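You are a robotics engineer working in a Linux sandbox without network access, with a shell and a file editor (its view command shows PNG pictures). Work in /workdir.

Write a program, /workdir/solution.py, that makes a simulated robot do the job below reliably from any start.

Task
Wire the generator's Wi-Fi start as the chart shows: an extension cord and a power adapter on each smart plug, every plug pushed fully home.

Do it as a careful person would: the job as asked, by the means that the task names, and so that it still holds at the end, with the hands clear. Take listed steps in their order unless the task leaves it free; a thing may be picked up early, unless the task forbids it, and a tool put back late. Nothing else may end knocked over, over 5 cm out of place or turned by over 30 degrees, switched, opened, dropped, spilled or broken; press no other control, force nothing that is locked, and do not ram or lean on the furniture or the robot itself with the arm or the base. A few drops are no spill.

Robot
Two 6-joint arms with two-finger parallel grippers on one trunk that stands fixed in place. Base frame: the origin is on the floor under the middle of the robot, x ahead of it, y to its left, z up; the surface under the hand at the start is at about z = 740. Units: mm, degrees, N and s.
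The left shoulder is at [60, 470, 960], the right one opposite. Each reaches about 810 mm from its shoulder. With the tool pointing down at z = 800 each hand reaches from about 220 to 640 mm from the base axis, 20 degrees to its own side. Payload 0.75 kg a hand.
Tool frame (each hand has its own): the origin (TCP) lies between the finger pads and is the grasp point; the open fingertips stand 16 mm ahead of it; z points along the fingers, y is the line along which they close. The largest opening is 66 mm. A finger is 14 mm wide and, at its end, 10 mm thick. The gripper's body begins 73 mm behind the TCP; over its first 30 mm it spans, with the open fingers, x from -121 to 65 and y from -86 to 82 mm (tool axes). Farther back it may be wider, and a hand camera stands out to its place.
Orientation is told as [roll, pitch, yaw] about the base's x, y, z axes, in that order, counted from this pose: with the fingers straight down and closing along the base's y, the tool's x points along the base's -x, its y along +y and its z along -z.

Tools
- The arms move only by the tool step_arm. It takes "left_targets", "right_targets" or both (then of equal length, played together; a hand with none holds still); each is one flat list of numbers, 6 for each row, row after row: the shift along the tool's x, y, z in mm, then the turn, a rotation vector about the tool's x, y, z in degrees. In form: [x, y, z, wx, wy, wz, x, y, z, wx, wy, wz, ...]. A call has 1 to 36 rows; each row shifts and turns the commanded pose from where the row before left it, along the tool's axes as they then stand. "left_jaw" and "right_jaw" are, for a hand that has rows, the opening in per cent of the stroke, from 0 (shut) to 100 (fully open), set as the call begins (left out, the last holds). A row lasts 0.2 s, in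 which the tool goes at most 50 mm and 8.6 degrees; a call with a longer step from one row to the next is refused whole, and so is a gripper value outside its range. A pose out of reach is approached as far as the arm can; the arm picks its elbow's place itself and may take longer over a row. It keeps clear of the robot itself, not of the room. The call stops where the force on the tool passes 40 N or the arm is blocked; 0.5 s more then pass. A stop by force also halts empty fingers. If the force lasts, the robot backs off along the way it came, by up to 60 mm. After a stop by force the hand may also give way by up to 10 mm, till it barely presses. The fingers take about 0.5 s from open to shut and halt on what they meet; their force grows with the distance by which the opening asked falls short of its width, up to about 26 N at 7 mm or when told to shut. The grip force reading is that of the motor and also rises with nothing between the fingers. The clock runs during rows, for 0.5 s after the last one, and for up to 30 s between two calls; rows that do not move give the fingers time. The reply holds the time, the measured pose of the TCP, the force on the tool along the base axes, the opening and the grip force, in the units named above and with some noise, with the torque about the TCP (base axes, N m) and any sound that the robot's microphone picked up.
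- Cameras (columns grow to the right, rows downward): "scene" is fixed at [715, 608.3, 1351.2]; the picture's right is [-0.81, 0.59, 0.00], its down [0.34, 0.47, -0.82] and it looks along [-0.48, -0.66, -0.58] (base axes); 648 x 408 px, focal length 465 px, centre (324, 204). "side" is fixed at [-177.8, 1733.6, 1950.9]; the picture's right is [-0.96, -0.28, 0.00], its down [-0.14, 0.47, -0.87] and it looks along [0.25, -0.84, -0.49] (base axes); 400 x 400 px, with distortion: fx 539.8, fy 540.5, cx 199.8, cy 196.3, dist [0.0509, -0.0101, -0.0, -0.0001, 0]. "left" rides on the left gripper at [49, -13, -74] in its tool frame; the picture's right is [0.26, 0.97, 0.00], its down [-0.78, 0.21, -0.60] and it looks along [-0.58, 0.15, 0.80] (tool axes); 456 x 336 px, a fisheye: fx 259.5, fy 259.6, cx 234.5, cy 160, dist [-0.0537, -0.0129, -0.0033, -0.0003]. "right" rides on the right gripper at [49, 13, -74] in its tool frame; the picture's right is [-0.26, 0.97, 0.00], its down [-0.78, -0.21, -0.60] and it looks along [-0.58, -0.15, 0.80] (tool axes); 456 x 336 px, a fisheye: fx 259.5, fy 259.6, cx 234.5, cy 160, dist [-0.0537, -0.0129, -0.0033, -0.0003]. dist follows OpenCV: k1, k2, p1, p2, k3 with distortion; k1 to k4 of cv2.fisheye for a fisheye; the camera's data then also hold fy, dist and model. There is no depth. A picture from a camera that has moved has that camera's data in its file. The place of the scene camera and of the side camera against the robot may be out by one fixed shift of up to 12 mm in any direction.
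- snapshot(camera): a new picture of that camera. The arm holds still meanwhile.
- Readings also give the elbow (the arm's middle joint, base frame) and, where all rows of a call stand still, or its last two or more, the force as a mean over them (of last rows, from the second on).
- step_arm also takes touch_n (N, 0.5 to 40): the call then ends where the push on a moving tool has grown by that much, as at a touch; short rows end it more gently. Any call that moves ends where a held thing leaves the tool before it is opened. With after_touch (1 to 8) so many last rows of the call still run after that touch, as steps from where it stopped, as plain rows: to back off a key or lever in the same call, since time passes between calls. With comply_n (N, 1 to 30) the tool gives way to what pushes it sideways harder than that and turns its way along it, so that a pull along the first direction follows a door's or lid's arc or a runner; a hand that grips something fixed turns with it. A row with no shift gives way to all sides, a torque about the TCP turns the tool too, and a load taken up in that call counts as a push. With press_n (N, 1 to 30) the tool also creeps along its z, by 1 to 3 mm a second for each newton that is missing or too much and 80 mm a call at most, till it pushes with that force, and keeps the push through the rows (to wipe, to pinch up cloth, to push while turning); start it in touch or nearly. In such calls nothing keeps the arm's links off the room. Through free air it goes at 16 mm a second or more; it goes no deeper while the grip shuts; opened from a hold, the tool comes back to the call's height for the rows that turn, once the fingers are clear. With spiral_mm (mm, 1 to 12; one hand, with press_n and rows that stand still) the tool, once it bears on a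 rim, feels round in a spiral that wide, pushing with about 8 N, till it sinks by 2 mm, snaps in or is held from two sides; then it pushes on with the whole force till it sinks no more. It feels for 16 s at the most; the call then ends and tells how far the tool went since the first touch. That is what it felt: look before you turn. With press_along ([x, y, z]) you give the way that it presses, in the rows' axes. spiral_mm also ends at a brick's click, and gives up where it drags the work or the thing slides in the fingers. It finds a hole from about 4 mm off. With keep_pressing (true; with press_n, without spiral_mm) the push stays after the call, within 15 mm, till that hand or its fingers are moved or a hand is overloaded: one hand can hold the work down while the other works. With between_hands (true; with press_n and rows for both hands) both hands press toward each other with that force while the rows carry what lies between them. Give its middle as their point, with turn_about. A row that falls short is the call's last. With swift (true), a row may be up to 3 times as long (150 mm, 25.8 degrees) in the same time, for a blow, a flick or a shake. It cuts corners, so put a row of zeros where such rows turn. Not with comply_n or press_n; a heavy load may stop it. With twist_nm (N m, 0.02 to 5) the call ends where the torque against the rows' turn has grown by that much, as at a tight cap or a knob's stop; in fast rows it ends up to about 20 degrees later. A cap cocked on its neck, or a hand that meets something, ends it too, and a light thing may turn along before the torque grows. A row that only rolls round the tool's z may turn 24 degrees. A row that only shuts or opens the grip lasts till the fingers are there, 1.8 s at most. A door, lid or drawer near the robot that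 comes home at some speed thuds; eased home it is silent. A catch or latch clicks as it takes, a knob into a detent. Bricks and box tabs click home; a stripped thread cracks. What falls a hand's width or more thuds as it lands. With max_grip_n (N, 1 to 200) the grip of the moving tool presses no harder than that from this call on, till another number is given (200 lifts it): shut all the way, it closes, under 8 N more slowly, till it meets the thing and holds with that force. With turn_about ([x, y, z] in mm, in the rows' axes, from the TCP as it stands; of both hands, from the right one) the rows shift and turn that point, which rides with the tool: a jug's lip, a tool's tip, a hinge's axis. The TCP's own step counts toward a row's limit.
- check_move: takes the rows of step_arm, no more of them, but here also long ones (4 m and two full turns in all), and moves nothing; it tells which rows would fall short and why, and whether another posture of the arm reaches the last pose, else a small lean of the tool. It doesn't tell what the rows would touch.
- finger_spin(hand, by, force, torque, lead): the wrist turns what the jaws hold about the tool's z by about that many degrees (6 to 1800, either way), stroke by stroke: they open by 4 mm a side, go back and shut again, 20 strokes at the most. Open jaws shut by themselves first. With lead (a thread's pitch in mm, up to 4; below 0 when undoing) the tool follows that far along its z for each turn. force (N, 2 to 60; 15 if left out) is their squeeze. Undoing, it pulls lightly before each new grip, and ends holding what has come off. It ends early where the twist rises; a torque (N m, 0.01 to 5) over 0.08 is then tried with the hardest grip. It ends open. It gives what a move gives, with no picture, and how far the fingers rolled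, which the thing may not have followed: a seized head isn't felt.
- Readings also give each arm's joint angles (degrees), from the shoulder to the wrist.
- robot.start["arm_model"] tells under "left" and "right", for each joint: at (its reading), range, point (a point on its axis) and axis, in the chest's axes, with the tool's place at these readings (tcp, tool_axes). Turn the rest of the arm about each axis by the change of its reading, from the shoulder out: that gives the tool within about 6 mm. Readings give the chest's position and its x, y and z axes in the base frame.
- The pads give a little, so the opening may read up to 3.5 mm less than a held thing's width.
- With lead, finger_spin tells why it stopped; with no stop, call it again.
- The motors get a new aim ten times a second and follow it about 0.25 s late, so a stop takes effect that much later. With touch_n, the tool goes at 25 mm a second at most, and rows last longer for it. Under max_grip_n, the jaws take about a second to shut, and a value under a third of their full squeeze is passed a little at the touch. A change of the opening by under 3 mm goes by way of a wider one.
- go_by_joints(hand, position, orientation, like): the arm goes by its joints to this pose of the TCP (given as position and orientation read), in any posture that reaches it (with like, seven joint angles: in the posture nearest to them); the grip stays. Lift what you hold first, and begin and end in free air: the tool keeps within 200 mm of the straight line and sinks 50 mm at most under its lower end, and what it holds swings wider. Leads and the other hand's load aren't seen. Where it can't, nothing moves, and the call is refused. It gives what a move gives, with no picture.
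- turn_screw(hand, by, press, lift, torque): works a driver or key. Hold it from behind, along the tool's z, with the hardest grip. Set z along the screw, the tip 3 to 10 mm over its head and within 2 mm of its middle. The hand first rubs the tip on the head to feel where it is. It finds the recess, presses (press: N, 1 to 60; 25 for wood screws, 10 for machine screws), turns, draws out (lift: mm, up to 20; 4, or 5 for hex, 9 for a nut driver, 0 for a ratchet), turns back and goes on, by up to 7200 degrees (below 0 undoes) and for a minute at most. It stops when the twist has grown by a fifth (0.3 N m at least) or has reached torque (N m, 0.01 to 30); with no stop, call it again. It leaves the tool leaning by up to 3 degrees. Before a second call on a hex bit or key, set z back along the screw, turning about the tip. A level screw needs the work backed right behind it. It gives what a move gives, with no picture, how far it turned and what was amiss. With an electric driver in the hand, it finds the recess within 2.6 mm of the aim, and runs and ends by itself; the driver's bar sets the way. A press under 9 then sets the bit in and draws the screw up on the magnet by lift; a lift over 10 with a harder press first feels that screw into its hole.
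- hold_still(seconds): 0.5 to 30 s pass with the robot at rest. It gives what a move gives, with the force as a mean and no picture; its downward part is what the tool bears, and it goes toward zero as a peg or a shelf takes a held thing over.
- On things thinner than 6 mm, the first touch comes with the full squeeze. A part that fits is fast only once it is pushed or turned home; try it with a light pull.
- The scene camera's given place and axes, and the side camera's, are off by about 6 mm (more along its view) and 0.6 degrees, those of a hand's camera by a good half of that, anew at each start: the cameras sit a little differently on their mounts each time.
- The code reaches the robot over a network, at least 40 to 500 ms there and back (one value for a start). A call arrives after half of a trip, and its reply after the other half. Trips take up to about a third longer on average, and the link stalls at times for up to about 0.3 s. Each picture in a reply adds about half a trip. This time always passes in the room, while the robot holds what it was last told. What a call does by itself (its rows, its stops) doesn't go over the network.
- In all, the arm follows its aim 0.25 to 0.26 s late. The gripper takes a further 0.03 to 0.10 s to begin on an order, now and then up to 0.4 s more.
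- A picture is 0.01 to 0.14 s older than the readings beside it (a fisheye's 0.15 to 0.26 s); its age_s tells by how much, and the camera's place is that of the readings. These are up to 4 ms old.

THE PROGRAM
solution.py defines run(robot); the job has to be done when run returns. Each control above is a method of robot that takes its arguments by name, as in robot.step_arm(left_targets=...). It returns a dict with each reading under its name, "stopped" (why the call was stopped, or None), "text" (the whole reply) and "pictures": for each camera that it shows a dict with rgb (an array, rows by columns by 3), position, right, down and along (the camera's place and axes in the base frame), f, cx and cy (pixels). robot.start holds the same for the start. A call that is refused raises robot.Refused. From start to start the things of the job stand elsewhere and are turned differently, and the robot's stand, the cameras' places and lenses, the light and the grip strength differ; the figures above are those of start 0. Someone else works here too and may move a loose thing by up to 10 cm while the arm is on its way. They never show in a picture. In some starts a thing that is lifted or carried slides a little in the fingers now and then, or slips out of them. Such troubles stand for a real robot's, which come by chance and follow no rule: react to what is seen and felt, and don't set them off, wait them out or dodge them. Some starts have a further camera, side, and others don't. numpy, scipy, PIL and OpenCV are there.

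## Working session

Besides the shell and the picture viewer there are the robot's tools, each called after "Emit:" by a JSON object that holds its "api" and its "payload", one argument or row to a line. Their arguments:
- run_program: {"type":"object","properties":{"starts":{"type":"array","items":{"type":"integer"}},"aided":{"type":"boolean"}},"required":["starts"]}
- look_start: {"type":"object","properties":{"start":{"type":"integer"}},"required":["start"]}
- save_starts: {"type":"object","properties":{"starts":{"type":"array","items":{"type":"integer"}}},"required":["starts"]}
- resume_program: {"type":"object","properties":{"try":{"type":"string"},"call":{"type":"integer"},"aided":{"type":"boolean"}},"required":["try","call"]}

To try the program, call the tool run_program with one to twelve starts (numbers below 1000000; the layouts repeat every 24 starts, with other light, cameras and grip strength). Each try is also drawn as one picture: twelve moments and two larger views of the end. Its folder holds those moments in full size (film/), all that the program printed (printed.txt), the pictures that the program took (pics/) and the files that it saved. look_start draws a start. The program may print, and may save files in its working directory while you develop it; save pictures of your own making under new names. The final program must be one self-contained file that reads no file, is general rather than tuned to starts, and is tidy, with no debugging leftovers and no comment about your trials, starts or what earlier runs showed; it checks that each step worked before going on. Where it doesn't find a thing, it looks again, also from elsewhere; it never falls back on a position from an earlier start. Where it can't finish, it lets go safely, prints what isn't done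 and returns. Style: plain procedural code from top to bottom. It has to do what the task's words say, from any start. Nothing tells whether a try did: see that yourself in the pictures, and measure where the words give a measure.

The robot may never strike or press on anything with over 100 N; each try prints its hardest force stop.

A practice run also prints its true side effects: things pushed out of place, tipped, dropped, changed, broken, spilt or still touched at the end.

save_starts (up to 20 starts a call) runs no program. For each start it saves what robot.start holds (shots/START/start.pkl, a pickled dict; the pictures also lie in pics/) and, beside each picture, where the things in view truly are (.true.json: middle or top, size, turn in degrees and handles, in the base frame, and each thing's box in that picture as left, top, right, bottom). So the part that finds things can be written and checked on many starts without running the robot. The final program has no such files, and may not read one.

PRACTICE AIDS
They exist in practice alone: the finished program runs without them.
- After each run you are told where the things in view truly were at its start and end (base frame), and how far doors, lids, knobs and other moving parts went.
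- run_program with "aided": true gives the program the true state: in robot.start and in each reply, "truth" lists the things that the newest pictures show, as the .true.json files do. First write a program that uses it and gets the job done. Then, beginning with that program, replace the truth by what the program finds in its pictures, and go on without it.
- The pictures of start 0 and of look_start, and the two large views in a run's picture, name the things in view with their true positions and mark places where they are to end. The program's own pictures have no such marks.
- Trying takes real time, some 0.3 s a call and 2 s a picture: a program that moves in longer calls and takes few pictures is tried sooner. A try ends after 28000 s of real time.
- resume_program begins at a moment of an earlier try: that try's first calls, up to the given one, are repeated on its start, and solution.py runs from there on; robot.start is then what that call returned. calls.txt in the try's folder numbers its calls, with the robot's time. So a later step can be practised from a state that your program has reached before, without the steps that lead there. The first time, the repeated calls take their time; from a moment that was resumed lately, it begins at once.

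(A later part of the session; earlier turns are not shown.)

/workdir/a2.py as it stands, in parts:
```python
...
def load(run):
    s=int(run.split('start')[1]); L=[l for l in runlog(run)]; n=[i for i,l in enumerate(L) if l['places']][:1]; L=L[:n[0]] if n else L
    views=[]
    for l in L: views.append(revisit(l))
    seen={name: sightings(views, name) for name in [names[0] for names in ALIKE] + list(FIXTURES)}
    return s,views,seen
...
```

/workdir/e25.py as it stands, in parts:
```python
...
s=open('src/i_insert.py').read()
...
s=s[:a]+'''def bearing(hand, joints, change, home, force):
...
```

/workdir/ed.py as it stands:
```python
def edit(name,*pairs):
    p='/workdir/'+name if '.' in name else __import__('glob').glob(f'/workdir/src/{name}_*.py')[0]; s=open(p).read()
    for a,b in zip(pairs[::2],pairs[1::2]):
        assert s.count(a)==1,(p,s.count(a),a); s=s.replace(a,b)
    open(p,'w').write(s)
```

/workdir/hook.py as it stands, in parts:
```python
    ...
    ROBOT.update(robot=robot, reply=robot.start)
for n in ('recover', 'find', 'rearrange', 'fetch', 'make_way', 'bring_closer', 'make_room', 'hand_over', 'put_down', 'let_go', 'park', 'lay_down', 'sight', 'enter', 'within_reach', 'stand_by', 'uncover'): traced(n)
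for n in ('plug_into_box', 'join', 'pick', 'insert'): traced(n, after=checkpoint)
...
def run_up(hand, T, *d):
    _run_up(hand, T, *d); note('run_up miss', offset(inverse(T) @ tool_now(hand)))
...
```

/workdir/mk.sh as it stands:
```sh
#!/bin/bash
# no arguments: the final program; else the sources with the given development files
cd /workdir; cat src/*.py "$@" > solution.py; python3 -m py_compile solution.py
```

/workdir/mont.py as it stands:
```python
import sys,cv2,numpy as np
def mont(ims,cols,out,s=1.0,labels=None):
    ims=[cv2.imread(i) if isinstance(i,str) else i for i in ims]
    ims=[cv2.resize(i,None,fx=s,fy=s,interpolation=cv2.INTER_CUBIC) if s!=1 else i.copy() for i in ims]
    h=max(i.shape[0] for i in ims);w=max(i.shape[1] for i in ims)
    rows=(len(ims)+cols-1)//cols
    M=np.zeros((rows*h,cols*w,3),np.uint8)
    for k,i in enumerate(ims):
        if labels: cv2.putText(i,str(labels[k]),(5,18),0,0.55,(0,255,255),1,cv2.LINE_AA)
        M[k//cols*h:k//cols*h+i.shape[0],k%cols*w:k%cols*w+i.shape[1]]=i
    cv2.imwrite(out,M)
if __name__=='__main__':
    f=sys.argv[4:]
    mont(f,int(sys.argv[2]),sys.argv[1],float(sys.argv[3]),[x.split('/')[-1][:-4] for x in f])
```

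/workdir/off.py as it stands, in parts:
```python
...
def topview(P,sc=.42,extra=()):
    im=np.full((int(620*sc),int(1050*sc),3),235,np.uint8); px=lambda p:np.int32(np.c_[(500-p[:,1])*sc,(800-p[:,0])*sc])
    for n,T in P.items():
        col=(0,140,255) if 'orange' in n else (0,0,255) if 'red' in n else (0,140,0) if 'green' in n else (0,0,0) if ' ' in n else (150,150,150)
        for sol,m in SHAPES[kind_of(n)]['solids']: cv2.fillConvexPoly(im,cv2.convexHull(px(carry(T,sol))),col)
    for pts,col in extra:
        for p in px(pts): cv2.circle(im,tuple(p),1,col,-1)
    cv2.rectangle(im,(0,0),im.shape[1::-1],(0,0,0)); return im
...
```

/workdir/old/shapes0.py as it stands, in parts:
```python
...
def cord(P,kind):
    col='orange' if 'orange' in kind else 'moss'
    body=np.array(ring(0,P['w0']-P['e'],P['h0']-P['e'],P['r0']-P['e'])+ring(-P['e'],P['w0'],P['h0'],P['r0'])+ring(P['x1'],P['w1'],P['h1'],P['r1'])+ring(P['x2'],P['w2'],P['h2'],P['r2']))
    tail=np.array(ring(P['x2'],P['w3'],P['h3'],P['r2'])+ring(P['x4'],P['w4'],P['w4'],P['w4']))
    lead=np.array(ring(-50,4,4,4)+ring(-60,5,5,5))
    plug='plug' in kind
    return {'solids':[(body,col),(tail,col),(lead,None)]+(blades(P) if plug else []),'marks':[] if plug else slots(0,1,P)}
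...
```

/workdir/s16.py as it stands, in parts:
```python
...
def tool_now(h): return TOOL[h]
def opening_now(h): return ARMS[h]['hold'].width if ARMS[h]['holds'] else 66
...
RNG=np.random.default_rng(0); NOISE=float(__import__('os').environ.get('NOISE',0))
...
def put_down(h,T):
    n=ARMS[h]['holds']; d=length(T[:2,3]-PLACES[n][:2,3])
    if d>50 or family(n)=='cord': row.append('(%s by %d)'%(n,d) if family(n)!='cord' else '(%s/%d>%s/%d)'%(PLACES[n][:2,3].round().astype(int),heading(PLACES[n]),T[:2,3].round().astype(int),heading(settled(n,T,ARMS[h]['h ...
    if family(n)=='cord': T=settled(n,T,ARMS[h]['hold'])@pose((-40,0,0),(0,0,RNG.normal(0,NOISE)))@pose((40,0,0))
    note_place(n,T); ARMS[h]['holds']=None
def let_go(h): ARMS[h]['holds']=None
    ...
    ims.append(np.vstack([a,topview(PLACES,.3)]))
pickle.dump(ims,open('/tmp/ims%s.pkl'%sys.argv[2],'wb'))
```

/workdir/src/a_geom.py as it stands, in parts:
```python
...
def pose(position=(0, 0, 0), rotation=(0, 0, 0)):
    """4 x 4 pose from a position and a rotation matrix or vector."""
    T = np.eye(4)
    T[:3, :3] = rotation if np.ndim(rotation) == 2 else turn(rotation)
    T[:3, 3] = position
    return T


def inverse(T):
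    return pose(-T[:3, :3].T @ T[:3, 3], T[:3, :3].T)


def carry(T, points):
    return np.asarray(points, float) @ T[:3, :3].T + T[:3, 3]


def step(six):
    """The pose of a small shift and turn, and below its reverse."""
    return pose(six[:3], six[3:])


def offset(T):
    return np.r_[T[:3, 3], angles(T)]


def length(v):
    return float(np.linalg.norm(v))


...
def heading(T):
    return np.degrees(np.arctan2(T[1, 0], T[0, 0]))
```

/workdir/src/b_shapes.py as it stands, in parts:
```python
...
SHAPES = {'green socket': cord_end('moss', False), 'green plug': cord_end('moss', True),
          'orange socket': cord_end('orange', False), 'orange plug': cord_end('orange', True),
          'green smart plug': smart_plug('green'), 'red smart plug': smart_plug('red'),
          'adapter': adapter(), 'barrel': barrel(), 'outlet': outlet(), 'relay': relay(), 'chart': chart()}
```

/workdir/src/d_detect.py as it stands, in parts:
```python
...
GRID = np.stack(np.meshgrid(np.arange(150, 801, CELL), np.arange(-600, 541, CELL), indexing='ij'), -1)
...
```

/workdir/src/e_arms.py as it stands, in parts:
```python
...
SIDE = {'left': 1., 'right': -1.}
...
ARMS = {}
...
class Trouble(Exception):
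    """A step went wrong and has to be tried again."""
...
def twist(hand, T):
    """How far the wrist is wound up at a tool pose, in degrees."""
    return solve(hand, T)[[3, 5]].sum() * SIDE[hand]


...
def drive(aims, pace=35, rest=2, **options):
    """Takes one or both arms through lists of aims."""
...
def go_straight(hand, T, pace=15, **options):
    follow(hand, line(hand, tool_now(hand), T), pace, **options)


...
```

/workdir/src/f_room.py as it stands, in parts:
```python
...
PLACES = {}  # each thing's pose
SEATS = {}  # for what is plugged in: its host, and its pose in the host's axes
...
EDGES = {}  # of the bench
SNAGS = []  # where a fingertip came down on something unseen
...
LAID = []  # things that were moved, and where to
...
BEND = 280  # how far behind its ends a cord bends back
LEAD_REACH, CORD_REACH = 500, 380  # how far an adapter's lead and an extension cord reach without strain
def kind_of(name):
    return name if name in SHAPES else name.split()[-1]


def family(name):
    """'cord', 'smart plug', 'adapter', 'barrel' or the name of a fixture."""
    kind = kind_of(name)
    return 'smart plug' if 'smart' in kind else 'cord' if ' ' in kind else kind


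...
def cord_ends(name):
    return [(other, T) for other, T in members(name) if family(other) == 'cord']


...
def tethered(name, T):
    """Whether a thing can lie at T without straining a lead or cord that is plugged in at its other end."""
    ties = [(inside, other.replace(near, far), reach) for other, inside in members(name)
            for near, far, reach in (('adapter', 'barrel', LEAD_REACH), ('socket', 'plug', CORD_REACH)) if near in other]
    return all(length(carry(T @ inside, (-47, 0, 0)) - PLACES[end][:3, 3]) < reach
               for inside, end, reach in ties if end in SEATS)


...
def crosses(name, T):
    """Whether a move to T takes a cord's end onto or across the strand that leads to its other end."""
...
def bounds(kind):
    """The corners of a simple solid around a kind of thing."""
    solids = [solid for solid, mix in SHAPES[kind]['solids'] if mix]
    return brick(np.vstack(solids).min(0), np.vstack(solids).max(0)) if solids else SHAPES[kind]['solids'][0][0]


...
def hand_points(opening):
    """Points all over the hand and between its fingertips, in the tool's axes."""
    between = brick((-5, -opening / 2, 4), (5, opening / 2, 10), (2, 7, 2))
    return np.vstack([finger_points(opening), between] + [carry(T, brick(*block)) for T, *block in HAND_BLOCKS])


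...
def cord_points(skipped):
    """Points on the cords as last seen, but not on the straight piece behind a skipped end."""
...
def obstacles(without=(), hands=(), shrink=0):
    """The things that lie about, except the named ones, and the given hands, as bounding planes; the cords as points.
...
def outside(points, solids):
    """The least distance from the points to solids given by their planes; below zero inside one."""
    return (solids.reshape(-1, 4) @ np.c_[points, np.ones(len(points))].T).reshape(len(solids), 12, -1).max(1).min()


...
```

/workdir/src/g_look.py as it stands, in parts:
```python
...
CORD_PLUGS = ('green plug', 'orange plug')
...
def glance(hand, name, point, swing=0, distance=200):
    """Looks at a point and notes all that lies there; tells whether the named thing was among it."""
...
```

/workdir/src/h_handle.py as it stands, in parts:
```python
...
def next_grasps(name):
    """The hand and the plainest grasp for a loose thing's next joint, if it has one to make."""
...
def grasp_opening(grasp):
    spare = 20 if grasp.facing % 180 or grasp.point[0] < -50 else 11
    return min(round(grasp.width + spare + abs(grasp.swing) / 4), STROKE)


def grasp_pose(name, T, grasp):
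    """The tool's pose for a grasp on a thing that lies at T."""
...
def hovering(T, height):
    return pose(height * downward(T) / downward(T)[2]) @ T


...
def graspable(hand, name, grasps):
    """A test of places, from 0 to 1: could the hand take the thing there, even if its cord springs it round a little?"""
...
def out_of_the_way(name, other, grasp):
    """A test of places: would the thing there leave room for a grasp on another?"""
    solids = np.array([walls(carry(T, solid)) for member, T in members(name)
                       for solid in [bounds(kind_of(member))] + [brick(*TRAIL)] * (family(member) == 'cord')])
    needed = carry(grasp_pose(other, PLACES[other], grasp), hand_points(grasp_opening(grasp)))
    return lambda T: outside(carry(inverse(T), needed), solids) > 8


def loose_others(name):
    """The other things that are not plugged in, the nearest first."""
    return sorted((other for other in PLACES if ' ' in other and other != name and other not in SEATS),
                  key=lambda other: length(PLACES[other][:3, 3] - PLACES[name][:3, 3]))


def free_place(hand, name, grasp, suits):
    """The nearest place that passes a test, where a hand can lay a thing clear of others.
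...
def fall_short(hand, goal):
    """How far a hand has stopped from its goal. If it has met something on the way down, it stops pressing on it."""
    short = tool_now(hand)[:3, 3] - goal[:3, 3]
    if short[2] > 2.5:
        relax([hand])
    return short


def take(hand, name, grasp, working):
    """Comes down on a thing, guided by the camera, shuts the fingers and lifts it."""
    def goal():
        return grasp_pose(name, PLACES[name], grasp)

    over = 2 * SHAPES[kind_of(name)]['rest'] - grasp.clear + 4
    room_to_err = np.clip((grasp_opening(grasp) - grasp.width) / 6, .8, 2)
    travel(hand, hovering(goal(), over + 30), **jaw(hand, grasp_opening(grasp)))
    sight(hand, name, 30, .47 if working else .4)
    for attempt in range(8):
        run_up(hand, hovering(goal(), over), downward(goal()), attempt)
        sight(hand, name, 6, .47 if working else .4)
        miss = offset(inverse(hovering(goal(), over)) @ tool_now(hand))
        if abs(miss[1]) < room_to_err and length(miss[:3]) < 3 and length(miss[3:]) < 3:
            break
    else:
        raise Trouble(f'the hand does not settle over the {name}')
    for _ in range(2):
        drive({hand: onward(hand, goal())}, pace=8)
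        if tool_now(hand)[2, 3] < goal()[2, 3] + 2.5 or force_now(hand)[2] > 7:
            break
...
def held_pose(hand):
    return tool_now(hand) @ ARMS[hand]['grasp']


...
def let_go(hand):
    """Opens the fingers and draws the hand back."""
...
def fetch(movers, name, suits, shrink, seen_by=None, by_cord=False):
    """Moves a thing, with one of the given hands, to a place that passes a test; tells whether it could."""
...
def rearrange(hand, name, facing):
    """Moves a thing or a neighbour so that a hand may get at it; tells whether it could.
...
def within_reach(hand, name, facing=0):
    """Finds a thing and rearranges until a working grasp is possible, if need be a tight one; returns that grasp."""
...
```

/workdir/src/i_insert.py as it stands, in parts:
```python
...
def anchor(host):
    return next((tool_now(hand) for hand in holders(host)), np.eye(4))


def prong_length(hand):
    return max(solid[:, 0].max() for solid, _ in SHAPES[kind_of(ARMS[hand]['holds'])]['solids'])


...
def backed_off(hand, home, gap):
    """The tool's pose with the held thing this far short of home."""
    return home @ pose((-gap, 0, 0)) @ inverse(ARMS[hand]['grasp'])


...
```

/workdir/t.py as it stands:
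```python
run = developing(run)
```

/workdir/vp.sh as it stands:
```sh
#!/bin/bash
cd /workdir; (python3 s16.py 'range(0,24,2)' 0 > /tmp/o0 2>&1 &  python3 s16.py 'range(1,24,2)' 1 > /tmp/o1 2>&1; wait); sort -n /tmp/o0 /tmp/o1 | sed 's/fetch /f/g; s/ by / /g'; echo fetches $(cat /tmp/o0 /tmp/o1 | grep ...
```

View /workdir/v/a.png

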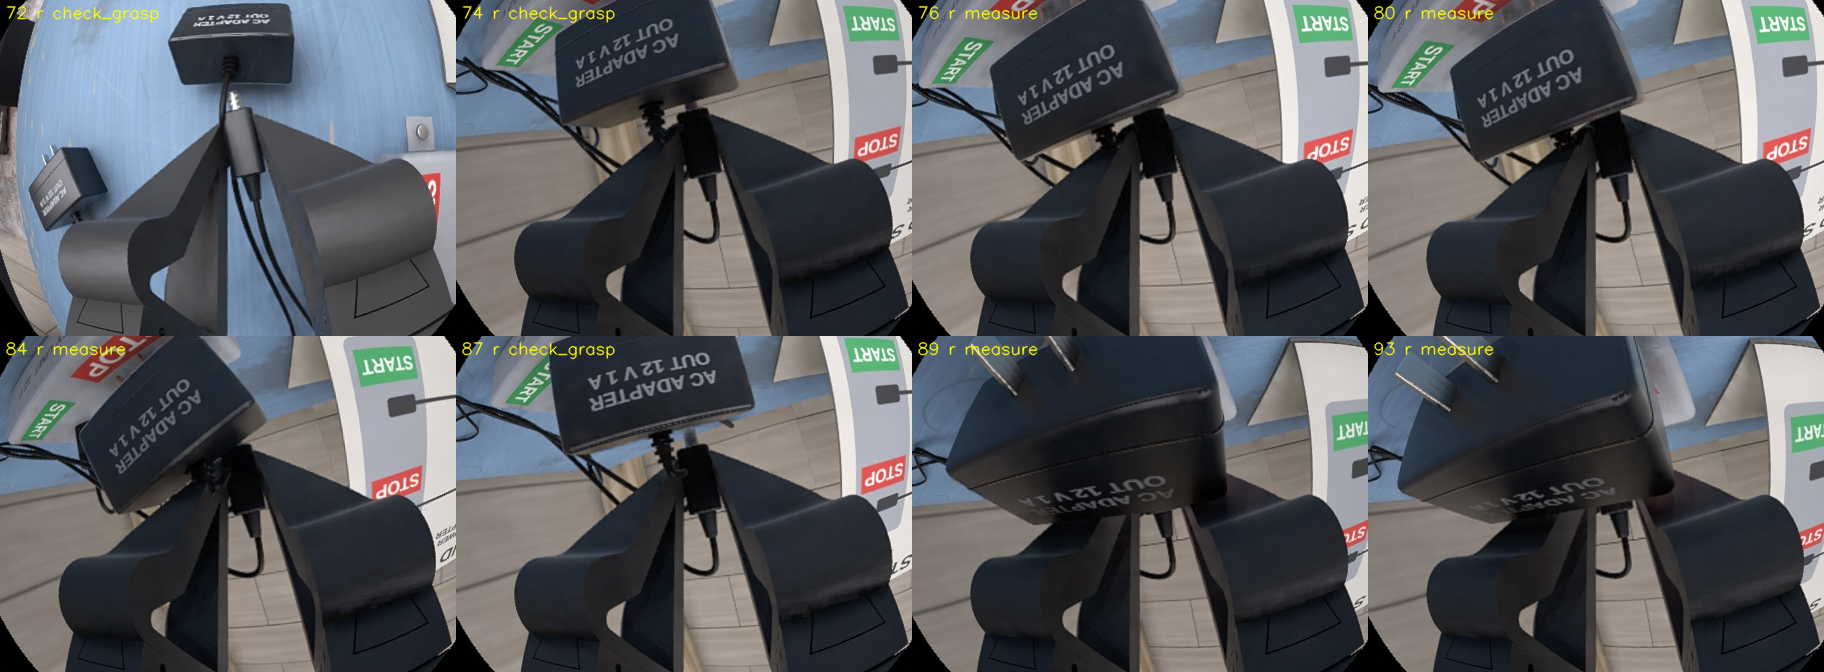

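```bash
cd /workdir && python3 - <<'E'
import pickle
L=pickle.load(open('runs/041_start141/log.pkl','rb'))['log']
print([(l['call'],l['tag'][:5],l['reply']['left_opening']) for l in L if 350<l['call']<530 and l['hand']=='left'])
E
python3 show.py 041_start141 '[358,364,373,377,381,383,426,432,513,517,519]' 1.25 '(60,20,420,300)' n; grep -n "^ 3[5-9][0-9]\|^ 4[0-9][0-9]\|^ 5[01][0-9]" runs/041_start141/trace.txt | grep "take\|put_down\|before sh\|TROUBLE\|pads" | sed 's/  */ /g' | cut -c1-120
```

```text
[(358, 'look_', 65.6), (360, 'sight', 38.0), (362, 'sight', 38.0), (364, 'sight', 38.0), (373, 'look_', 65.9), (375, 'sight', 38.1), (377, 'sight', 38.1), (381, 'check', 28.9), (383, 'check', 26.1), (392, 'look_', 65.5), (394, 'look_', 65.5), (396, 'sight', 65.5), (398, 'sight', 65.5), (400, 'sight', 65.5), (410, 'look_', 66.1), (412, 'sight', 38.1), (414, 'sight', 38.1), (416, 'sight', 38.1), (425, 'look_', 66.0), (427, 'sight', 37.6), (429, 'sight', 37.6), (431, 'sight', 37.6), (433, 'sight', 37.6), (441, 'look_', 65.5), (443, 'sight', 27.4), (445, 'sight', 27.4), (447, 'sight', 27.4), (457, 'look_', 66.1), (459, 'sight', 37.8), (461, 'sight', 37.8), (463, 'sight', 37.8), (465, 'sight', 37.8), (467, 'sight', 37.8), (469, 'sight', 37.8), (471, 'sight', 37.8), (473, 'sight', 37.8), (475, 'sight', 37.8), (481, 'look_', 65.9), (483, 'look_', 65.9), (485, 'sight', 65.9), (487, 'sight', 65.9), (497, 'look_', 66.2), (499, 'sight', 38.0), (501, 'sight', 38.0), (507, 'look_', 65.9), (509, 'sight', 38.0), (511, 'sight', 38.0), (513, 'sight', 38.0), (517, 'check', 27.4), (519, 'check', 25.8), (521, 'measu', 25.8), (523, 'measu', 25.8), (525, 'measu', 25.8), (527, 'measu', 25.8), (529, 'measu', 25.8)]
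524: 351 701 put_down right [429. -61. 756.]/75
534: 358 717 take left orange plug G((-14, 0) f0 s0 t35) True
543: 366 735 before shutting: miss (base) [ 1.3 -1. 0.3] F [ 0.8 -1.3 3.2]
544: 367 736 TROUBLE something is in the way at the orange plug
557: 373 751 take left orange plug G((-14, 0) f0 s0 t35) True
563: 378 764 before shutting: miss (base) [ 0.2 -0.3 0.6] F [-3.1 2.6 1.8]
647: 381 768 pads [-14.7 0.9 -3.3] lean 30
661: 383 778 TROUBLE the orange plug has shifted in the fingers
665: 385 781 put_down left [563. -3. 750.]/-65
685: 394 819 take left red smart plug G((-18.5, 5.1) f0 s0 t-12) False
694: 401 837 before shutting: miss (base) [-1.4 -0.4 -0.6] F [-3.1 3.8 2. ]
696: 403 841 put_down left [460. 36. 756.]/89
704: 410 859 take left orange plug G((-14, 0) f180 s0 t-24) False
713: 417 879 before shutting: miss (base) [ 0.4 1.4 -0. ] F [-4.1 2.8 2.5]
715: 419 883 put_down left [543. 41. 750.]/-66
719: 425 899 take left orange plug G((-14, 0) f0 s0 t35) True
731: 434 916 before shutting: miss (base) [ 2.2 -0.7 0.3] F [-3.4 2.5 2. ]
732: 435 918 TROUBLE something is in the way at the orange plug
747: 441 931 take left orange plug G((-40, 0) f0 s0 t0) False
756: 449 947 before shutting: miss (base) [-0.7 -0.8 4.2] F [-3.4 2.4 -0.7]
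758: 451 951 put_down left [518. 108. 750.]/-51
762: 457 964 take left orange plug G((-14, 0) f0 s0 t35) True
789: 475 998 TROUBLE the hand does not settle over the orange plug
807: 483 1014 take left red smart plug G((-18.5, 5.1) f0 s0 t-12) False
813: 488 1028 before shutting: miss (base) [ 0.7 -1.1 -1.2] F [-3. 4.9 0.4]
815: 490 1032 put_down left [441. -13. 756.]/103
820: 497 1050 take left orange plug G((-14, 0) f0 s0 t35) True
826: 501 1058 TROUBLE the orange plug is not where it was
838: 507 1070 take left orange plug G((-14, 0) f0 s0 t35) True
847: 514 1085 before shutting: miss (base) [0.2 0.5 0.2] F [-1.4 1.4 2.4]
931: 517 1088 pads [-16. -0.2 -1.1] lean 34
945: 519 1098 pads [-16.2 0. -0.2] lean 33
```

View /workdir/v/a.png

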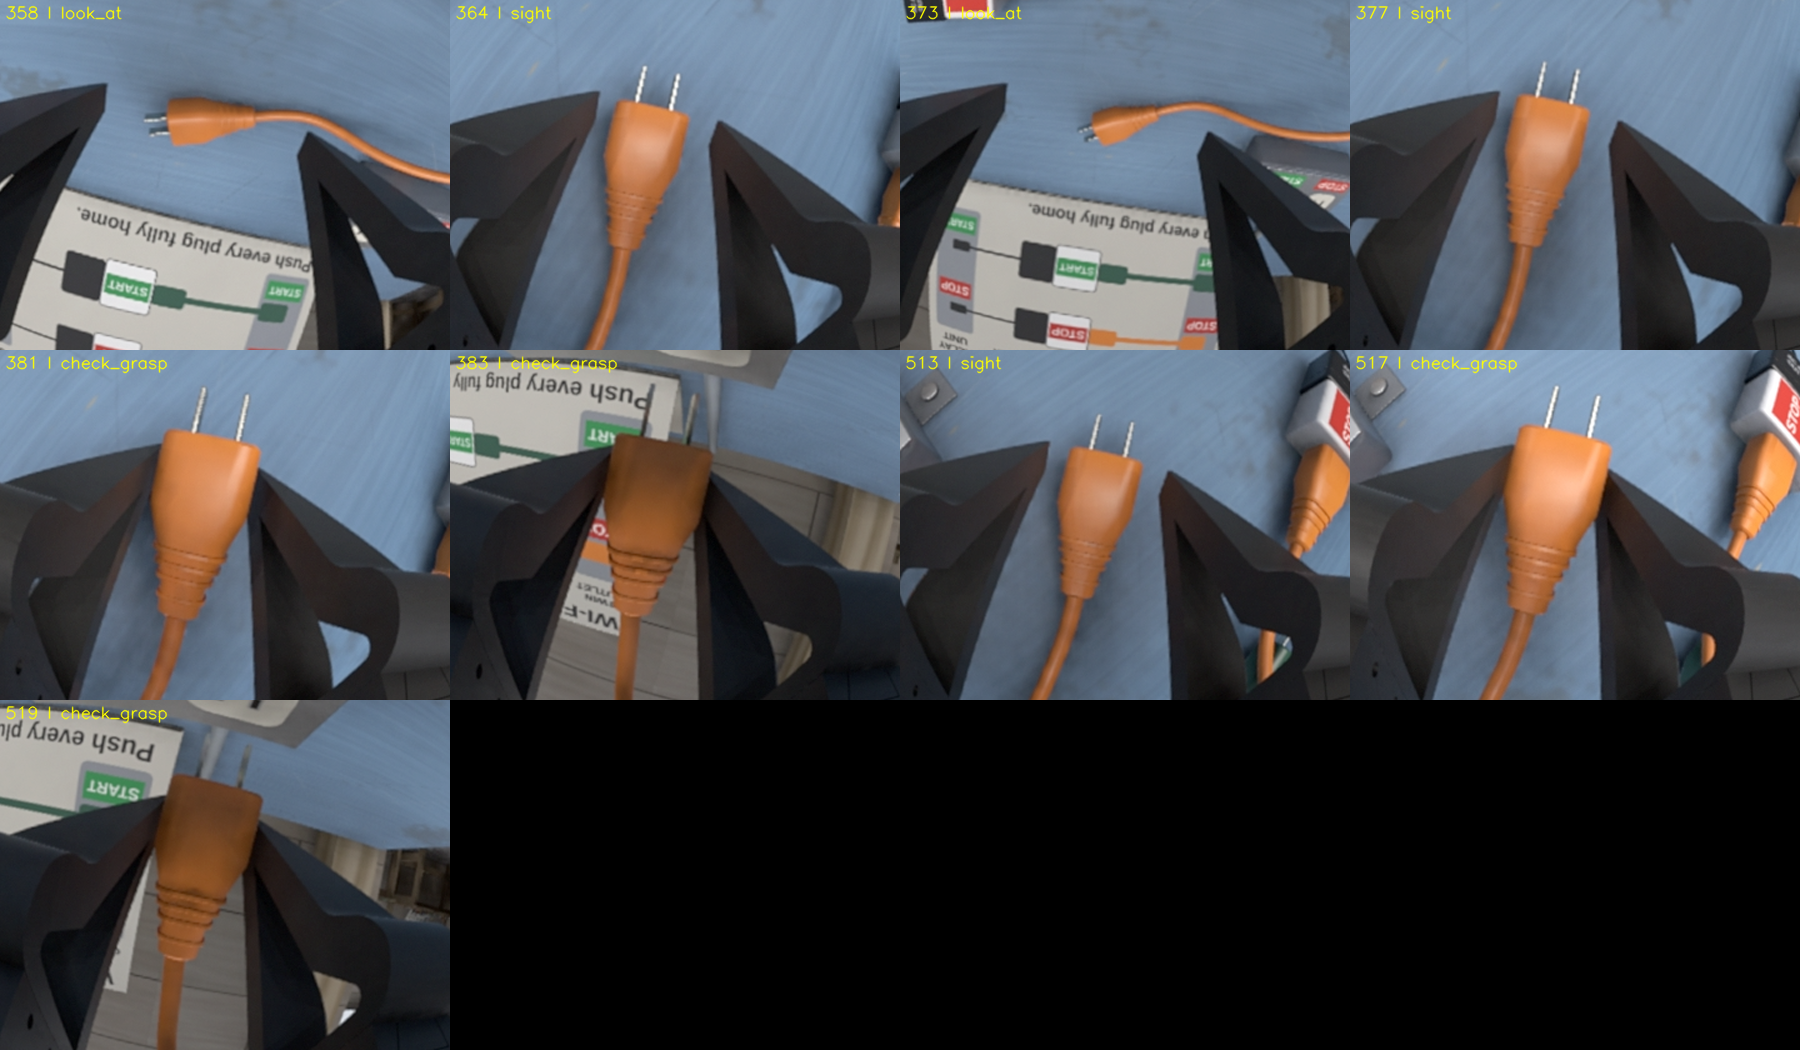

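```bash
cd /workdir && cat ed.py && cat > e28.py <<'E'
from ed import edit
edit('a', '''    return np.degrees(np.arctan2(T[1, 0], T[0, 0]))
''', '''    return np.degrees(np.arctan2(T[1, 0], T[0, 0]))


def level(T):
    return pose(T[:3, 3], (0, 0, heading(T)))
''')
edit('d', "pose(T[:3, 3], (0, 0, heading(T) + 180))", "level(T) @ pose(rotation=(0, 0, 180))")
edit('f', "LAID = []  # things that were moved, and where to", "LAID = []  # places to which a thing was moved, or where it could not be taken",
"LEAD_REACH, CORD_REACH =", "TOW = (.8, .2, 0, 0, 0, .8)  # the share of one end's shift and turn that a stiff cord passes on to its other end\nLEAD_REACH, CORD_REACH =",
'''def note_place(name, T):''', '''def twin(end):
    """The other end of a cord."""
    return end.replace('plug', 'socket') if 'plug' in end else end.replace('socket', 'plug')


def loose_twins(name):
    return [twin(end) for end, _ in cord_ends(name) if twin(end) not in SEATS]


def towed(other, name, T):
    """Where another thing gets to when this one is moved to T."""
    if other not in loose_twins(name):
        return PLACES[other]
    was, now = level(PLACES[twin(other)]), level(T @ dict(cord_ends(name))[twin(other)])
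    return was @ step(offset(inverse(was) @ now) * TOW) @ inverse(was) @ PLACES[other]


def note_place(name, T):''',
'''        colour = end.split()[0]
        plug, socket = PLACES[colour + ' plug'], PLACES[colour + ' socket']
        bend = (carry(plug, (-BEND, 0, 0)) + carry(socket, (-BEND, 0, 0))) / 2
        strand = (plug if 'socket' in end else socket)[:3, 3] - bend
''', '''        bend = (carry(PLACES[end], (-BEND, 0, 0)) + carry(PLACES[twin(end)], (-BEND, 0, 0))) / 2
        strand = PLACES[twin(end)][:3, 3] - bend
''', "if colour + ' plug' not in SEATS and now", "if end.replace('socket', 'plug') not in SEATS and now",
'''    """Points on the cords as last seen, but not on the straight piece behind a skipped end."""
    result = list(SNAGS)
''', '''    """Points on the cords as last seen and on the leads of loose adapters, but not right behind a skipped end."""
    result = SNAGS + [carry(T, (x, 0, -10)) for name, T in PLACES.items() for x in range(-140, -49, 3)
                      if family(name) == 'adapter' and name not in SEATS and name not in skipped]
''', "inverse(pose(PLACES[end][:3, 3], (0, 0, heading(PLACES[end]))))", "inverse(level(PLACES[end]))")
edit('h', '''def graspable(hand, name, grasps):
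    """A test of places, from 0 to 1: could the hand take the thing there, even if its cord springs it round a little?"""
    room = obstacles([name])
''', '''def graspable(hand, name, grasps, without=()):
    """A test of places, from 0 to 1: could the hand take the thing there, even if its cord springs it round a bit?"""
    room = obstacles([name, *without])
''', '''    needed = carry(grasp_pose(other, PLACES[other], grasp), hand_points(grasp_opening(grasp)))
    return lambda T: outside(carry(inverse(T), needed), solids) > 8
''', '''    points = hand_points(grasp_opening(grasp))
    return lambda T: outside(carry(inverse(T) @ grasp_pose(other, towed(other, name, T), grasp), points), solids) > 8


def towing(name, plug):
    """A test of places for a smart plug on a cord: could the cord's plug then be taken?"""
    hand, grasp = next_grasps(plug)[0]
    aside, within = out_of_the_way(name, plug, grasp), graspable(hand, plug, [grasp], [name])
    return lambda T: aside(T) and within(towed(plug, name, T))


def repeats(name, T):
    return sum(other == name and length(point - T[:3, 3]) < 45 for other, point in LAID)
''', '''    start = twist(hand, grasp_pose(name, PLACES[name], grasp))
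''', '''    tows = [towing(name, plug) for plug in loose_twins(name) if family(name) == 'smart plug']
    start = twist(hand, grasp_pose(name, PLACES[name], grasp))
''', '''        repeats = sum(other == name and length(point - T[:3, 3]) < 45 for other, point in LAID)
        cost = way + 4 * max(30 - gap, 0) + 100 * repeats + 1.5''', '''        cost = way + 4 * max(30 - gap, 0) + 100 * repeats(name, T) + 1.5''',
'''            cost += 200 * (1 - suits(rest)) + 70 * sum(not wish(rest) for wish in wishes)
''', '''            cost += (200 * (1 - suits(rest)) + 120 * sum(1 - test(rest) for test in tows)
                     + 70 * sum(not wish(rest) for wish in wishes))
''', "grasp.width + (3.5 if working else 10)", "grasp.width + (3.5 if working and family(name) != 'cord' else 10)",
'''    if family(name) == 'cord' and working and 18 < opening_now(hand) < 23:
        inside = inside @ pose(rotation=(90, 0, 0))
    elif opening_now(hand) < grasp.width - (4 if working else grasp.width / 2):
''', '''    if opening_now(hand) < grasp.width - (grasp.width / 2 if not working else 8.5 if family(name) == 'cord' else 4):
''', '''def check_grasp(hand, host=None):''', '''def likely_rolls(hand):
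    """The turns about its own axis that would make a held cord's end as wide as the fingers stand apart."""
    now = np.degrees(np.arctan2(*ARMS[hand]['grasp'][1, 2:0:-1]))
    rolls = np.arange(-90, 90, 10)
    misses = abs(abs(np.c_[np.cos(np.radians(rolls)), np.sin(np.radians(rolls))]) @ CORD_END - opening_now(hand))
    return (now - rolls[misses < misses.min() + 1.2] + 90) % 180 - 90


def check_grasp(hand, host=None):''',
'''    pivots = range(-12, 13, 3) if family(arm['holds']) == 'cord' else [0]
    rolls = range(-60, 61, 15) if len(pivots) > 1 and not host and opening_now(hand) > 26.7 else [0]
''', '''    corded = family(arm['holds']) == 'cord'
    pivots, rolls = (range(-12, 13, 3), likely_rolls(hand)) if corded else ([0], [0])
''', '''    if host:
        steady''', '''    if host and min(map(abs, rolls)) < 7:
        steady''', "(.025 if len(pivots) > 1 else .08)", "(.025 if corded else .08)",
'''        raise Trouble(f'the {arm["holds"]} has shifted in the fingers')
''', '''        raise Trouble(f'the {arm["holds"]} has shifted in the fingers')
    if opening_now(hand) > np.ptp(carry(arm['grasp'], bounds(kind_of(arm['holds'])))[:, 1]) + 3:
        raise Trouble(f'something is caught beside the {arm["holds"]}')
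''', '''PADS = {''', '''CORD_END = (25.8, 20.5)  # the opening of fingers that are shut across its width and across its height
PADS = {''',
'''    fall_short(hand, goal)
    let_go(hand)
''', '''    fall_short(hand, goal)
    PLACES.update({end: towed(end, arm['holds'], T) for end in loose_twins(arm['holds'])})
    let_go(hand)
''', "place = free_place(mover, name, grasp, suits)", "place = free_place(mover, name, grasp, lambda T: not crosses(name, T) and suits(T))",
'''def hand_over(hand, name):''', '''def tow(name, shrink):
    """Moves the smart plug on a cord so that the cord's plug comes within reach; tells whether it could."""
    return any(fetch(SIDE, host, towing(host, name), shrink) for host in loose_others(name)
               if family(host) == 'smart plug' and name in loose_twins(host))


def hand_over(hand, name):''',
'''    within = graspable(hand, name, working[:1])

    def suits(T):
        return not crosses(name, T) and within(T)

    ways = [(fetch, SIDE, name, suits, 0, hand), (make_way, [hand], name, working, 0),
            (fetch, SIDE, name, suits, 8, hand), (make_way, SIDE, name, carrying, 8), (hand_over, hand, name),
            (fetch, SIDE, name, suits, 0, hand, True), (bring_closer, hand, name, facing),
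            (fetch, SIDE, name, within, 8, hand), (fetch, SIDE, name, within, 0, hand, True), (make_room, name)]
''', '''    within = graspable(hand, name, working[:1])
    ways = [(tow, name, 0), (fetch, SIDE, name, within, 0, hand), (make_way, [hand], name, working, 0), (tow, name, 8),
            (fetch, SIDE, name, within, 8, hand), (make_way, SIDE, name, carrying, 8), (hand_over, hand, name),
            (fetch, SIDE, name, within, 0, hand, True), (bring_closer, hand, name, facing), (make_room, name)]
''', '''    """Finds a thing and rearranges until a working grasp is possible, if need be a tight one; returns that grasp."""
''', '''    """Finds a thing and rearranges until a working grasp is possible, if need be a tight one; returns that grasp.
    From a place where it has failed twice, the thing is moved in any case."""
''', '''        if choices or busy or moves == 6 or not rearrange(hand, name, facing):
''', '''        hopeful = choices and (moves or repeats(name, PLACES[name]) < 2)
        if hopeful or busy or moves == 6 or not rearrange(hand, name, facing):
''', '''    take(hand, name, within_reach(hand, name, facing), True)
    check_grasp(hand)
''', '''    """Takes a thing for a joint. A cord's end that is caught rolled gets time to creep square between the pads."""
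    grasp = within_reach(hand, name, facing)
    LAID.append((name, PLACES[name][:3, 3]))
    take(hand, name, grasp, True)
    for _ in range(4):
        if family(name) == 'cord' and min(abs(opening_now(hand) - np.array(CORD_END))) > 1:
            drive({hand: [ARMS[hand]['aim']]}, rest=25)
    check_grasp(hand)
    LAID.pop()
''')
edit('i', '''        go_straight(hand, backed_off(hand, anchor(host) @ link @ seat, prong_length(hand) + 9))
''', '''        near = backed_off(hand, anchor(host) @ link @ seat, prong_length(hand) + 9)
        go_straight(hand, near)
        if length(fall_short(hand, near)) > 22:
            raise Trouble(f'something is in the way at the {host}')
''', '''        plug = host.replace('socket', 'plug')
        glance('left', plug, PLACES[plug][:3, 3], distance=230)
''', '''        PLACES[twin(host)] = towed(twin(host), name, held_pose(keeper))
        glance('left', twin(host), PLACES[twin(host)][:3, 3], distance=230)
''', "if 'socket' in socket and socket.replace('socket', 'plug') in SEATS]", "if 'socket' in socket and twin(socket) in SEATS]")
E
cp -r src old/src_041b 2>/dev/null; python3 e28.py; ./mk.sh hook.py t.py; awk 'length>120' src/*.py
```

```text
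def edit(name,*pairs):
    p='/workdir/'+name if '.' in name else __import__('glob').glob(f'/workdir/src/{name}_*.py')[0]; s=open(p).read()
    for a,b in zip(pairs[::2],pairs[1::2]):
        assert s.count(a)==1,(p,s.count(a),a); s=s.replace(a,b)
    open(p,'w').write(s)
            + spots('red', 1, (x + 2.5, x + 14.5), (13, 25, 37, 49), 0) + spots('bench', -1, (-15, 20), (-54, 0, 54), 0))
            for near, far, reach in (('adapter', 'barrel', LEAD_REACH), ('socket', 'plug', CORD_REACH)) if near in other]
    EDGES.update(near=GRID[np.argmin(np.cumsum(votes.sum(1))), 0, 0], left=GRID[0, np.argmax(np.cumsum(votes.sum(0))), 1])
    blocked = length(short) >= 13 or opening_now(hand) > grasp.width + (3.5 if working and family(name) != 'cord' else 10)
    """Measures how the thing sits in the fingers, where it may have slid, pivoted or rolled, and that it still sits well.
```

```bash
cd /workdir && cat > e29.py <<'E'
from ed import edit
edit('i', "if length(fall_short(hand, near)) > 22:", "if length(tool_now(hand)[:3, 3] - near[:3, 3]) > 22:")
edit('h', '''    now = np.degrees(np.arctan2(*ARMS[hand]['grasp'][1, 2:0:-1]))
    rolls = np.arange(-90, 90, 10)
    misses = abs(abs(np.c_[np.cos(np.radians(rolls)), np.sin(np.radians(rolls))]) @ CORD_END - opening_now(hand))
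    return (now - rolls[misses < misses.min() + 1.2] + 90) % 180 - 90
''', '''    grasp, rolls = ARMS[hand]['grasp'], np.arange(-90, 90, 10)
    widths = abs(np.c_[np.cos(np.radians(rolls)), np.sin(np.radians(rolls))]) @ CORD_END
    misses = abs(widths - opening_now(hand)) + 2 * (rolls % 90 > 0)
    now = np.degrees(np.arctan2(grasp[1, 2], grasp[1, 1]))
    return (now - rolls[misses < misses.min() + 1.2] + 90) % 180 - 90
''', '''    blocked = length(short) >= 13 or opening_now(hand) > grasp.width + (3.5 if working and family(name) != 'cord' else 10)
''', '''    over, under = (10, grasp.width / 2) if not working else (10, 8.5) if family(name) == 'cord' else (3.5, 4)
    blocked = length(short) >= 13 or opening_now(hand) > grasp.width + over
''', "grasp.width - (grasp.width / 2 if not working else 8.5 if family(name) == 'cord' else 4):", "grasp.width - under:",
"    over = 2 * SHAPES", "    height = 2 * SHAPES", "hovering(goal(), over + 30)", "hovering(goal(), height + 30)",
"run_up(hand, hovering(goal(), over),", "run_up(hand, hovering(goal(), height),", "inverse(hovering(goal(), over))", "inverse(hovering(goal(), height))",
'''"""Measures how the thing sits in the fingers, where it may have slid, pivoted or rolled, and that it still sits well.''',
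'''"""Measures how the thing sits in the fingers, where it may have slid, pivoted or rolled, and that it sits well.''')
edit('f', '''    ties = [(inside, other.replace(near, far), reach) for other, inside in members(name)
            for near, far, reach in (('adapter', 'barrel', LEAD_REACH), ('socket', 'plug', CORD_REACH)) if near in other]
''', '''    ties = [(inside, other.replace(near, far), reach)
            for near, far, reach in (('adapter', 'barrel', LEAD_REACH), ('socket', 'plug', CORD_REACH))
            for other, inside in members(name) if near in other]
''')
edit('g', '''    EDGES.update(near=GRID[np.argmin(np.cumsum(votes.sum(1))), 0, 0], left=GRID[0, np.argmax(np.cumsum(votes.sum(0))), 1])
''', '''    EDGES['near'] = GRID[np.argmin(np.cumsum(votes.sum(1))), 0, 0]
    EDGES['left'] = GRID[0, np.argmax(np.cumsum(votes.sum(0))), 1]
''')
edit('s16.py', '''    note_place(n,T); ARMS[h]['holds']=None''', '''    PLACES.update({e:towed(e,n,T)@pose((RNG.normal(0,NOISE),RNG.normal(0,NOISE),0),(0,0,RNG.normal(0,NOISE/2))) for e in loose_twins(n)})
    note_place(n,T); ARMS[h]['holds']=None''')
edit('hook.py', "'uncover')", "'uncover', 'tow')")
E
python3 e29.py; ./mk.sh hook.py t.py; awk 'length>120' src/*.py; cp /tmp/o0 /tmp/p0; cp /tmp/o1 /tmp/p1; time timeout 570 ./vp.sh | cut -c1-380
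```

```text
            + spots('red', 1, (x + 2.5, x + 14.5), (13, 25, 37, 49), 0) + spots('bench', -1, (-15, 20), (-54, 0, 54), 0))
0 44s fr STOP barrel #1; (STOP barrel 134); fr START adapter #1; fl green socket #1; ([263  48]/-95>[256 111]/-109); (greenS 93); fr redS #1; (redS 56); fr STOP adapter #1; fl green plug -40#1; ([310  32]/-79>[330  52]/-75)
1 32s fr STOP barrel #1; (STOP barrel 152); fr redS #1; fr STOP adapter #1; (redS 75); fr redS #; (redS 150)
2 23s fr redS #1; (redS 111); fl or socket #1; ([436  73]/-130>[446  70]/-108); (redS 126); fr redS #; (redS 84)
3 13s fr redS #1; (redS 176); fr redS #; (redS 87)
4 7s (greenS 56); (greenS 140); fr redS #1; (redS 63); fl redS #
5 13s (greenS 100); fr redS #1; (redS 89); (redS 82)
6 6s (greenS 80); fr redS #1
7 128s fr STOP barrel #1; (STOP barrel 141); fr START adapter #1; (greenS 100); fr redS #1; (redS 65); fr or socket #1; ([510 -46]/-112>[420 -26]/-101); fr or plug #8; ([539 -96]/-103>[502 -37]/-101); fr redS #0
8 5s fr STOP barrel #1; (STOP barrel 126); fl redS #1; (redS 80); (redS 100); fr redS #
9 2s (greenS 103); fr redS #1; (redS 67); fr STOP adapter #1
10 11s fr STOP barrel #1; (STOP barrel 134); fr redS #1; fr STOP adapter #1; (redS 51); fl green plug -40#1; ([332 130]/-109>[412 150]/-97)
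11 2s fr STOP barrel #4; (STOP barrel 152); fr greenS #1; (greenS 120); fr redS #1; (redS 67); (redS 61)
12 8s fr STOP barrel #1; (STOP barrel 134); fr START adapter #1; (greenS 180); fr STOP adapter #1
13 3s fr STOP barrel #1; (STOP barrel 116); (greenS 59); fl redS #1; (redS 161); fr greenS #0; (greenS 181)
14 14s (greenS 189); fl redS #8; (redS 58); fl redS #1; (redS 65); fr redS #; (redS 150)
15 3s fr STOP barrel #1; (STOP barrel 134); fr STOP adapter #1; fl or socket -6#4; ([528 132]/-90>[491 133]/-87); meet or socket [-28. -65.  40.]; (redS 126)
16 34s fr START barrel #1; (START barrel 62); fr STOP barrel #1; (STOP barrel 116); fl green socket #1; ([315 120]/-87>[295 120]/-89); (greenS 202); fr redS #1; (redS 216); fr or plug 13#1; ([ 388 -122]/-96>[288 -22]/-108); fr redS #; (redS 51)
17 4s fr STOP barrel #1; (STOP barrel 52); (greenS 107); fl redS #1; (redS 87); (redS 161); fr redS #
18 5s (greenS 60); fr redS #1; (redS 101)
19 2s fr STOP barrel #1; (STOP barrel 134); (greenS 80); fr redS #1; (redS 104); (redS 100)
20 14s fr STOP barrel #1; (STOP barrel 79); fr greenS #1; (greenS 80); fr redS #1; fl green plug -40#1; ([345 111]/-81>[345 131]/-80)
21 2s fr redS #1; (redS 139); fl or socket #1; ([494  78]/-121>[464  76]/-103); (redS 88); fr redS #; (redS 89)
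22 6s fr STOP barrel #1; (greenS 80); fr redS #1
23 4s fr STOP barrel #1; (STOP barrel 72); (greenS 50); fl green socket #1; ([280  99]/-78>[294  39]/-91); fr redS #1; (redS 91); (redS 56); fl or socket #1; ([432  98]/-117>[422  97]/-97); (redS 100)
fetches 74 old 87
real	3m28.215s
user	6m46.769s
sys	0m0.355s
```

```bash
cd /workdir && python3 - <<'E'
from ed import edit
edit('s16.py',"ims=[]\n","""ims=[]; SHOTS=[]
_re=rearrange
def rearrange(h,n,f):
    if n in CORD_PLUGS: SHOTS.append((s,n,topview(PLACES,.42,[(cord_points([]),(200,0,0))])))
    return _re(h,n,f)
""","pickle.dump(ims,","if SHOTS: mont([x[2] for x in SHOTS],4,'/workdir/v/b%s.png'%sys.argv[2],1,['%d %s'%x[:2] for x in SHOTS])\npickle.dump(ims,")
E
(python3 s16.py '[0,10,13]' 0 > /dev/null & python3 s16.py '[16,20]' 1 >/dev/null; wait); python3 -c "
import cv2,numpy as np
a=cv2.imread('v/b0.png');b=cv2.imread('v/b1.png');w=max(a.shape[1],b.shape[1])
cv2.imwrite('v/a.png',np.vstack([np.pad(x,((0,0),(0,w-x.shape[1]),(0,0))) for x in (a,b)]))"
```

```text
(no output)
```

View /workdir/v/a.png

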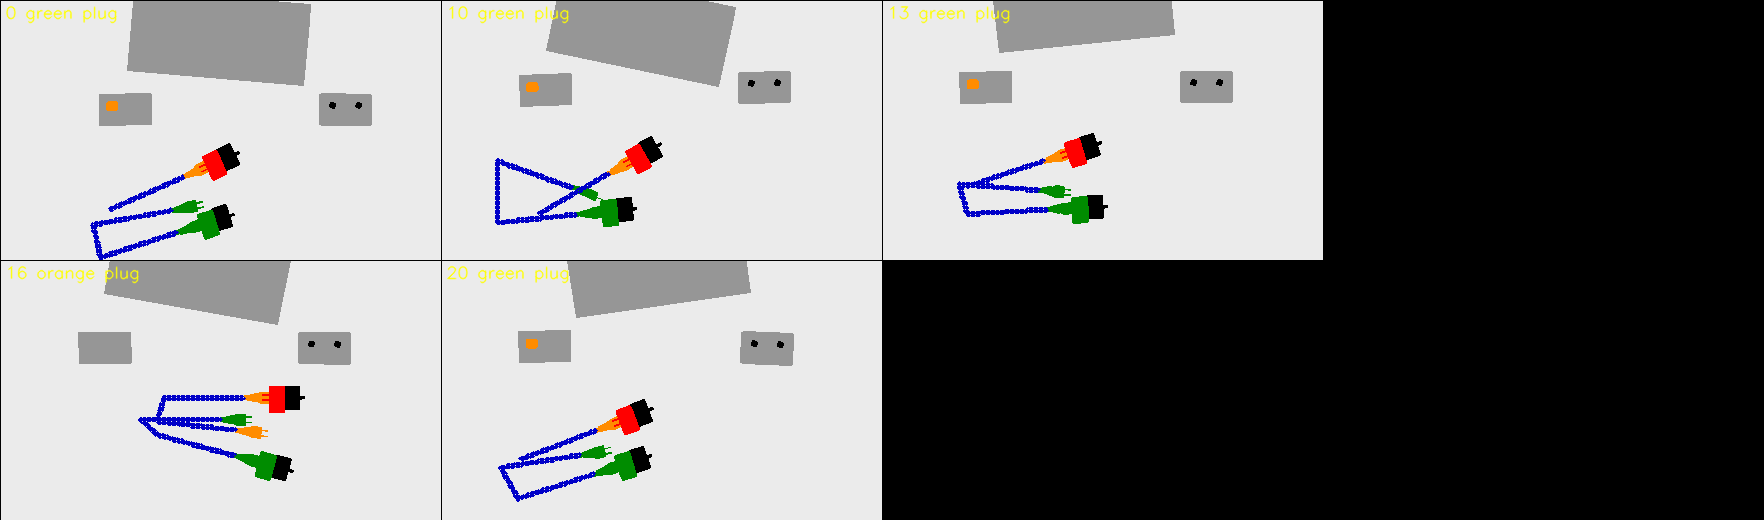

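```bash
cd /workdir && ./mk.sh hook.py t.py && cp -r src old/src_042
```

```text
(no output)
```

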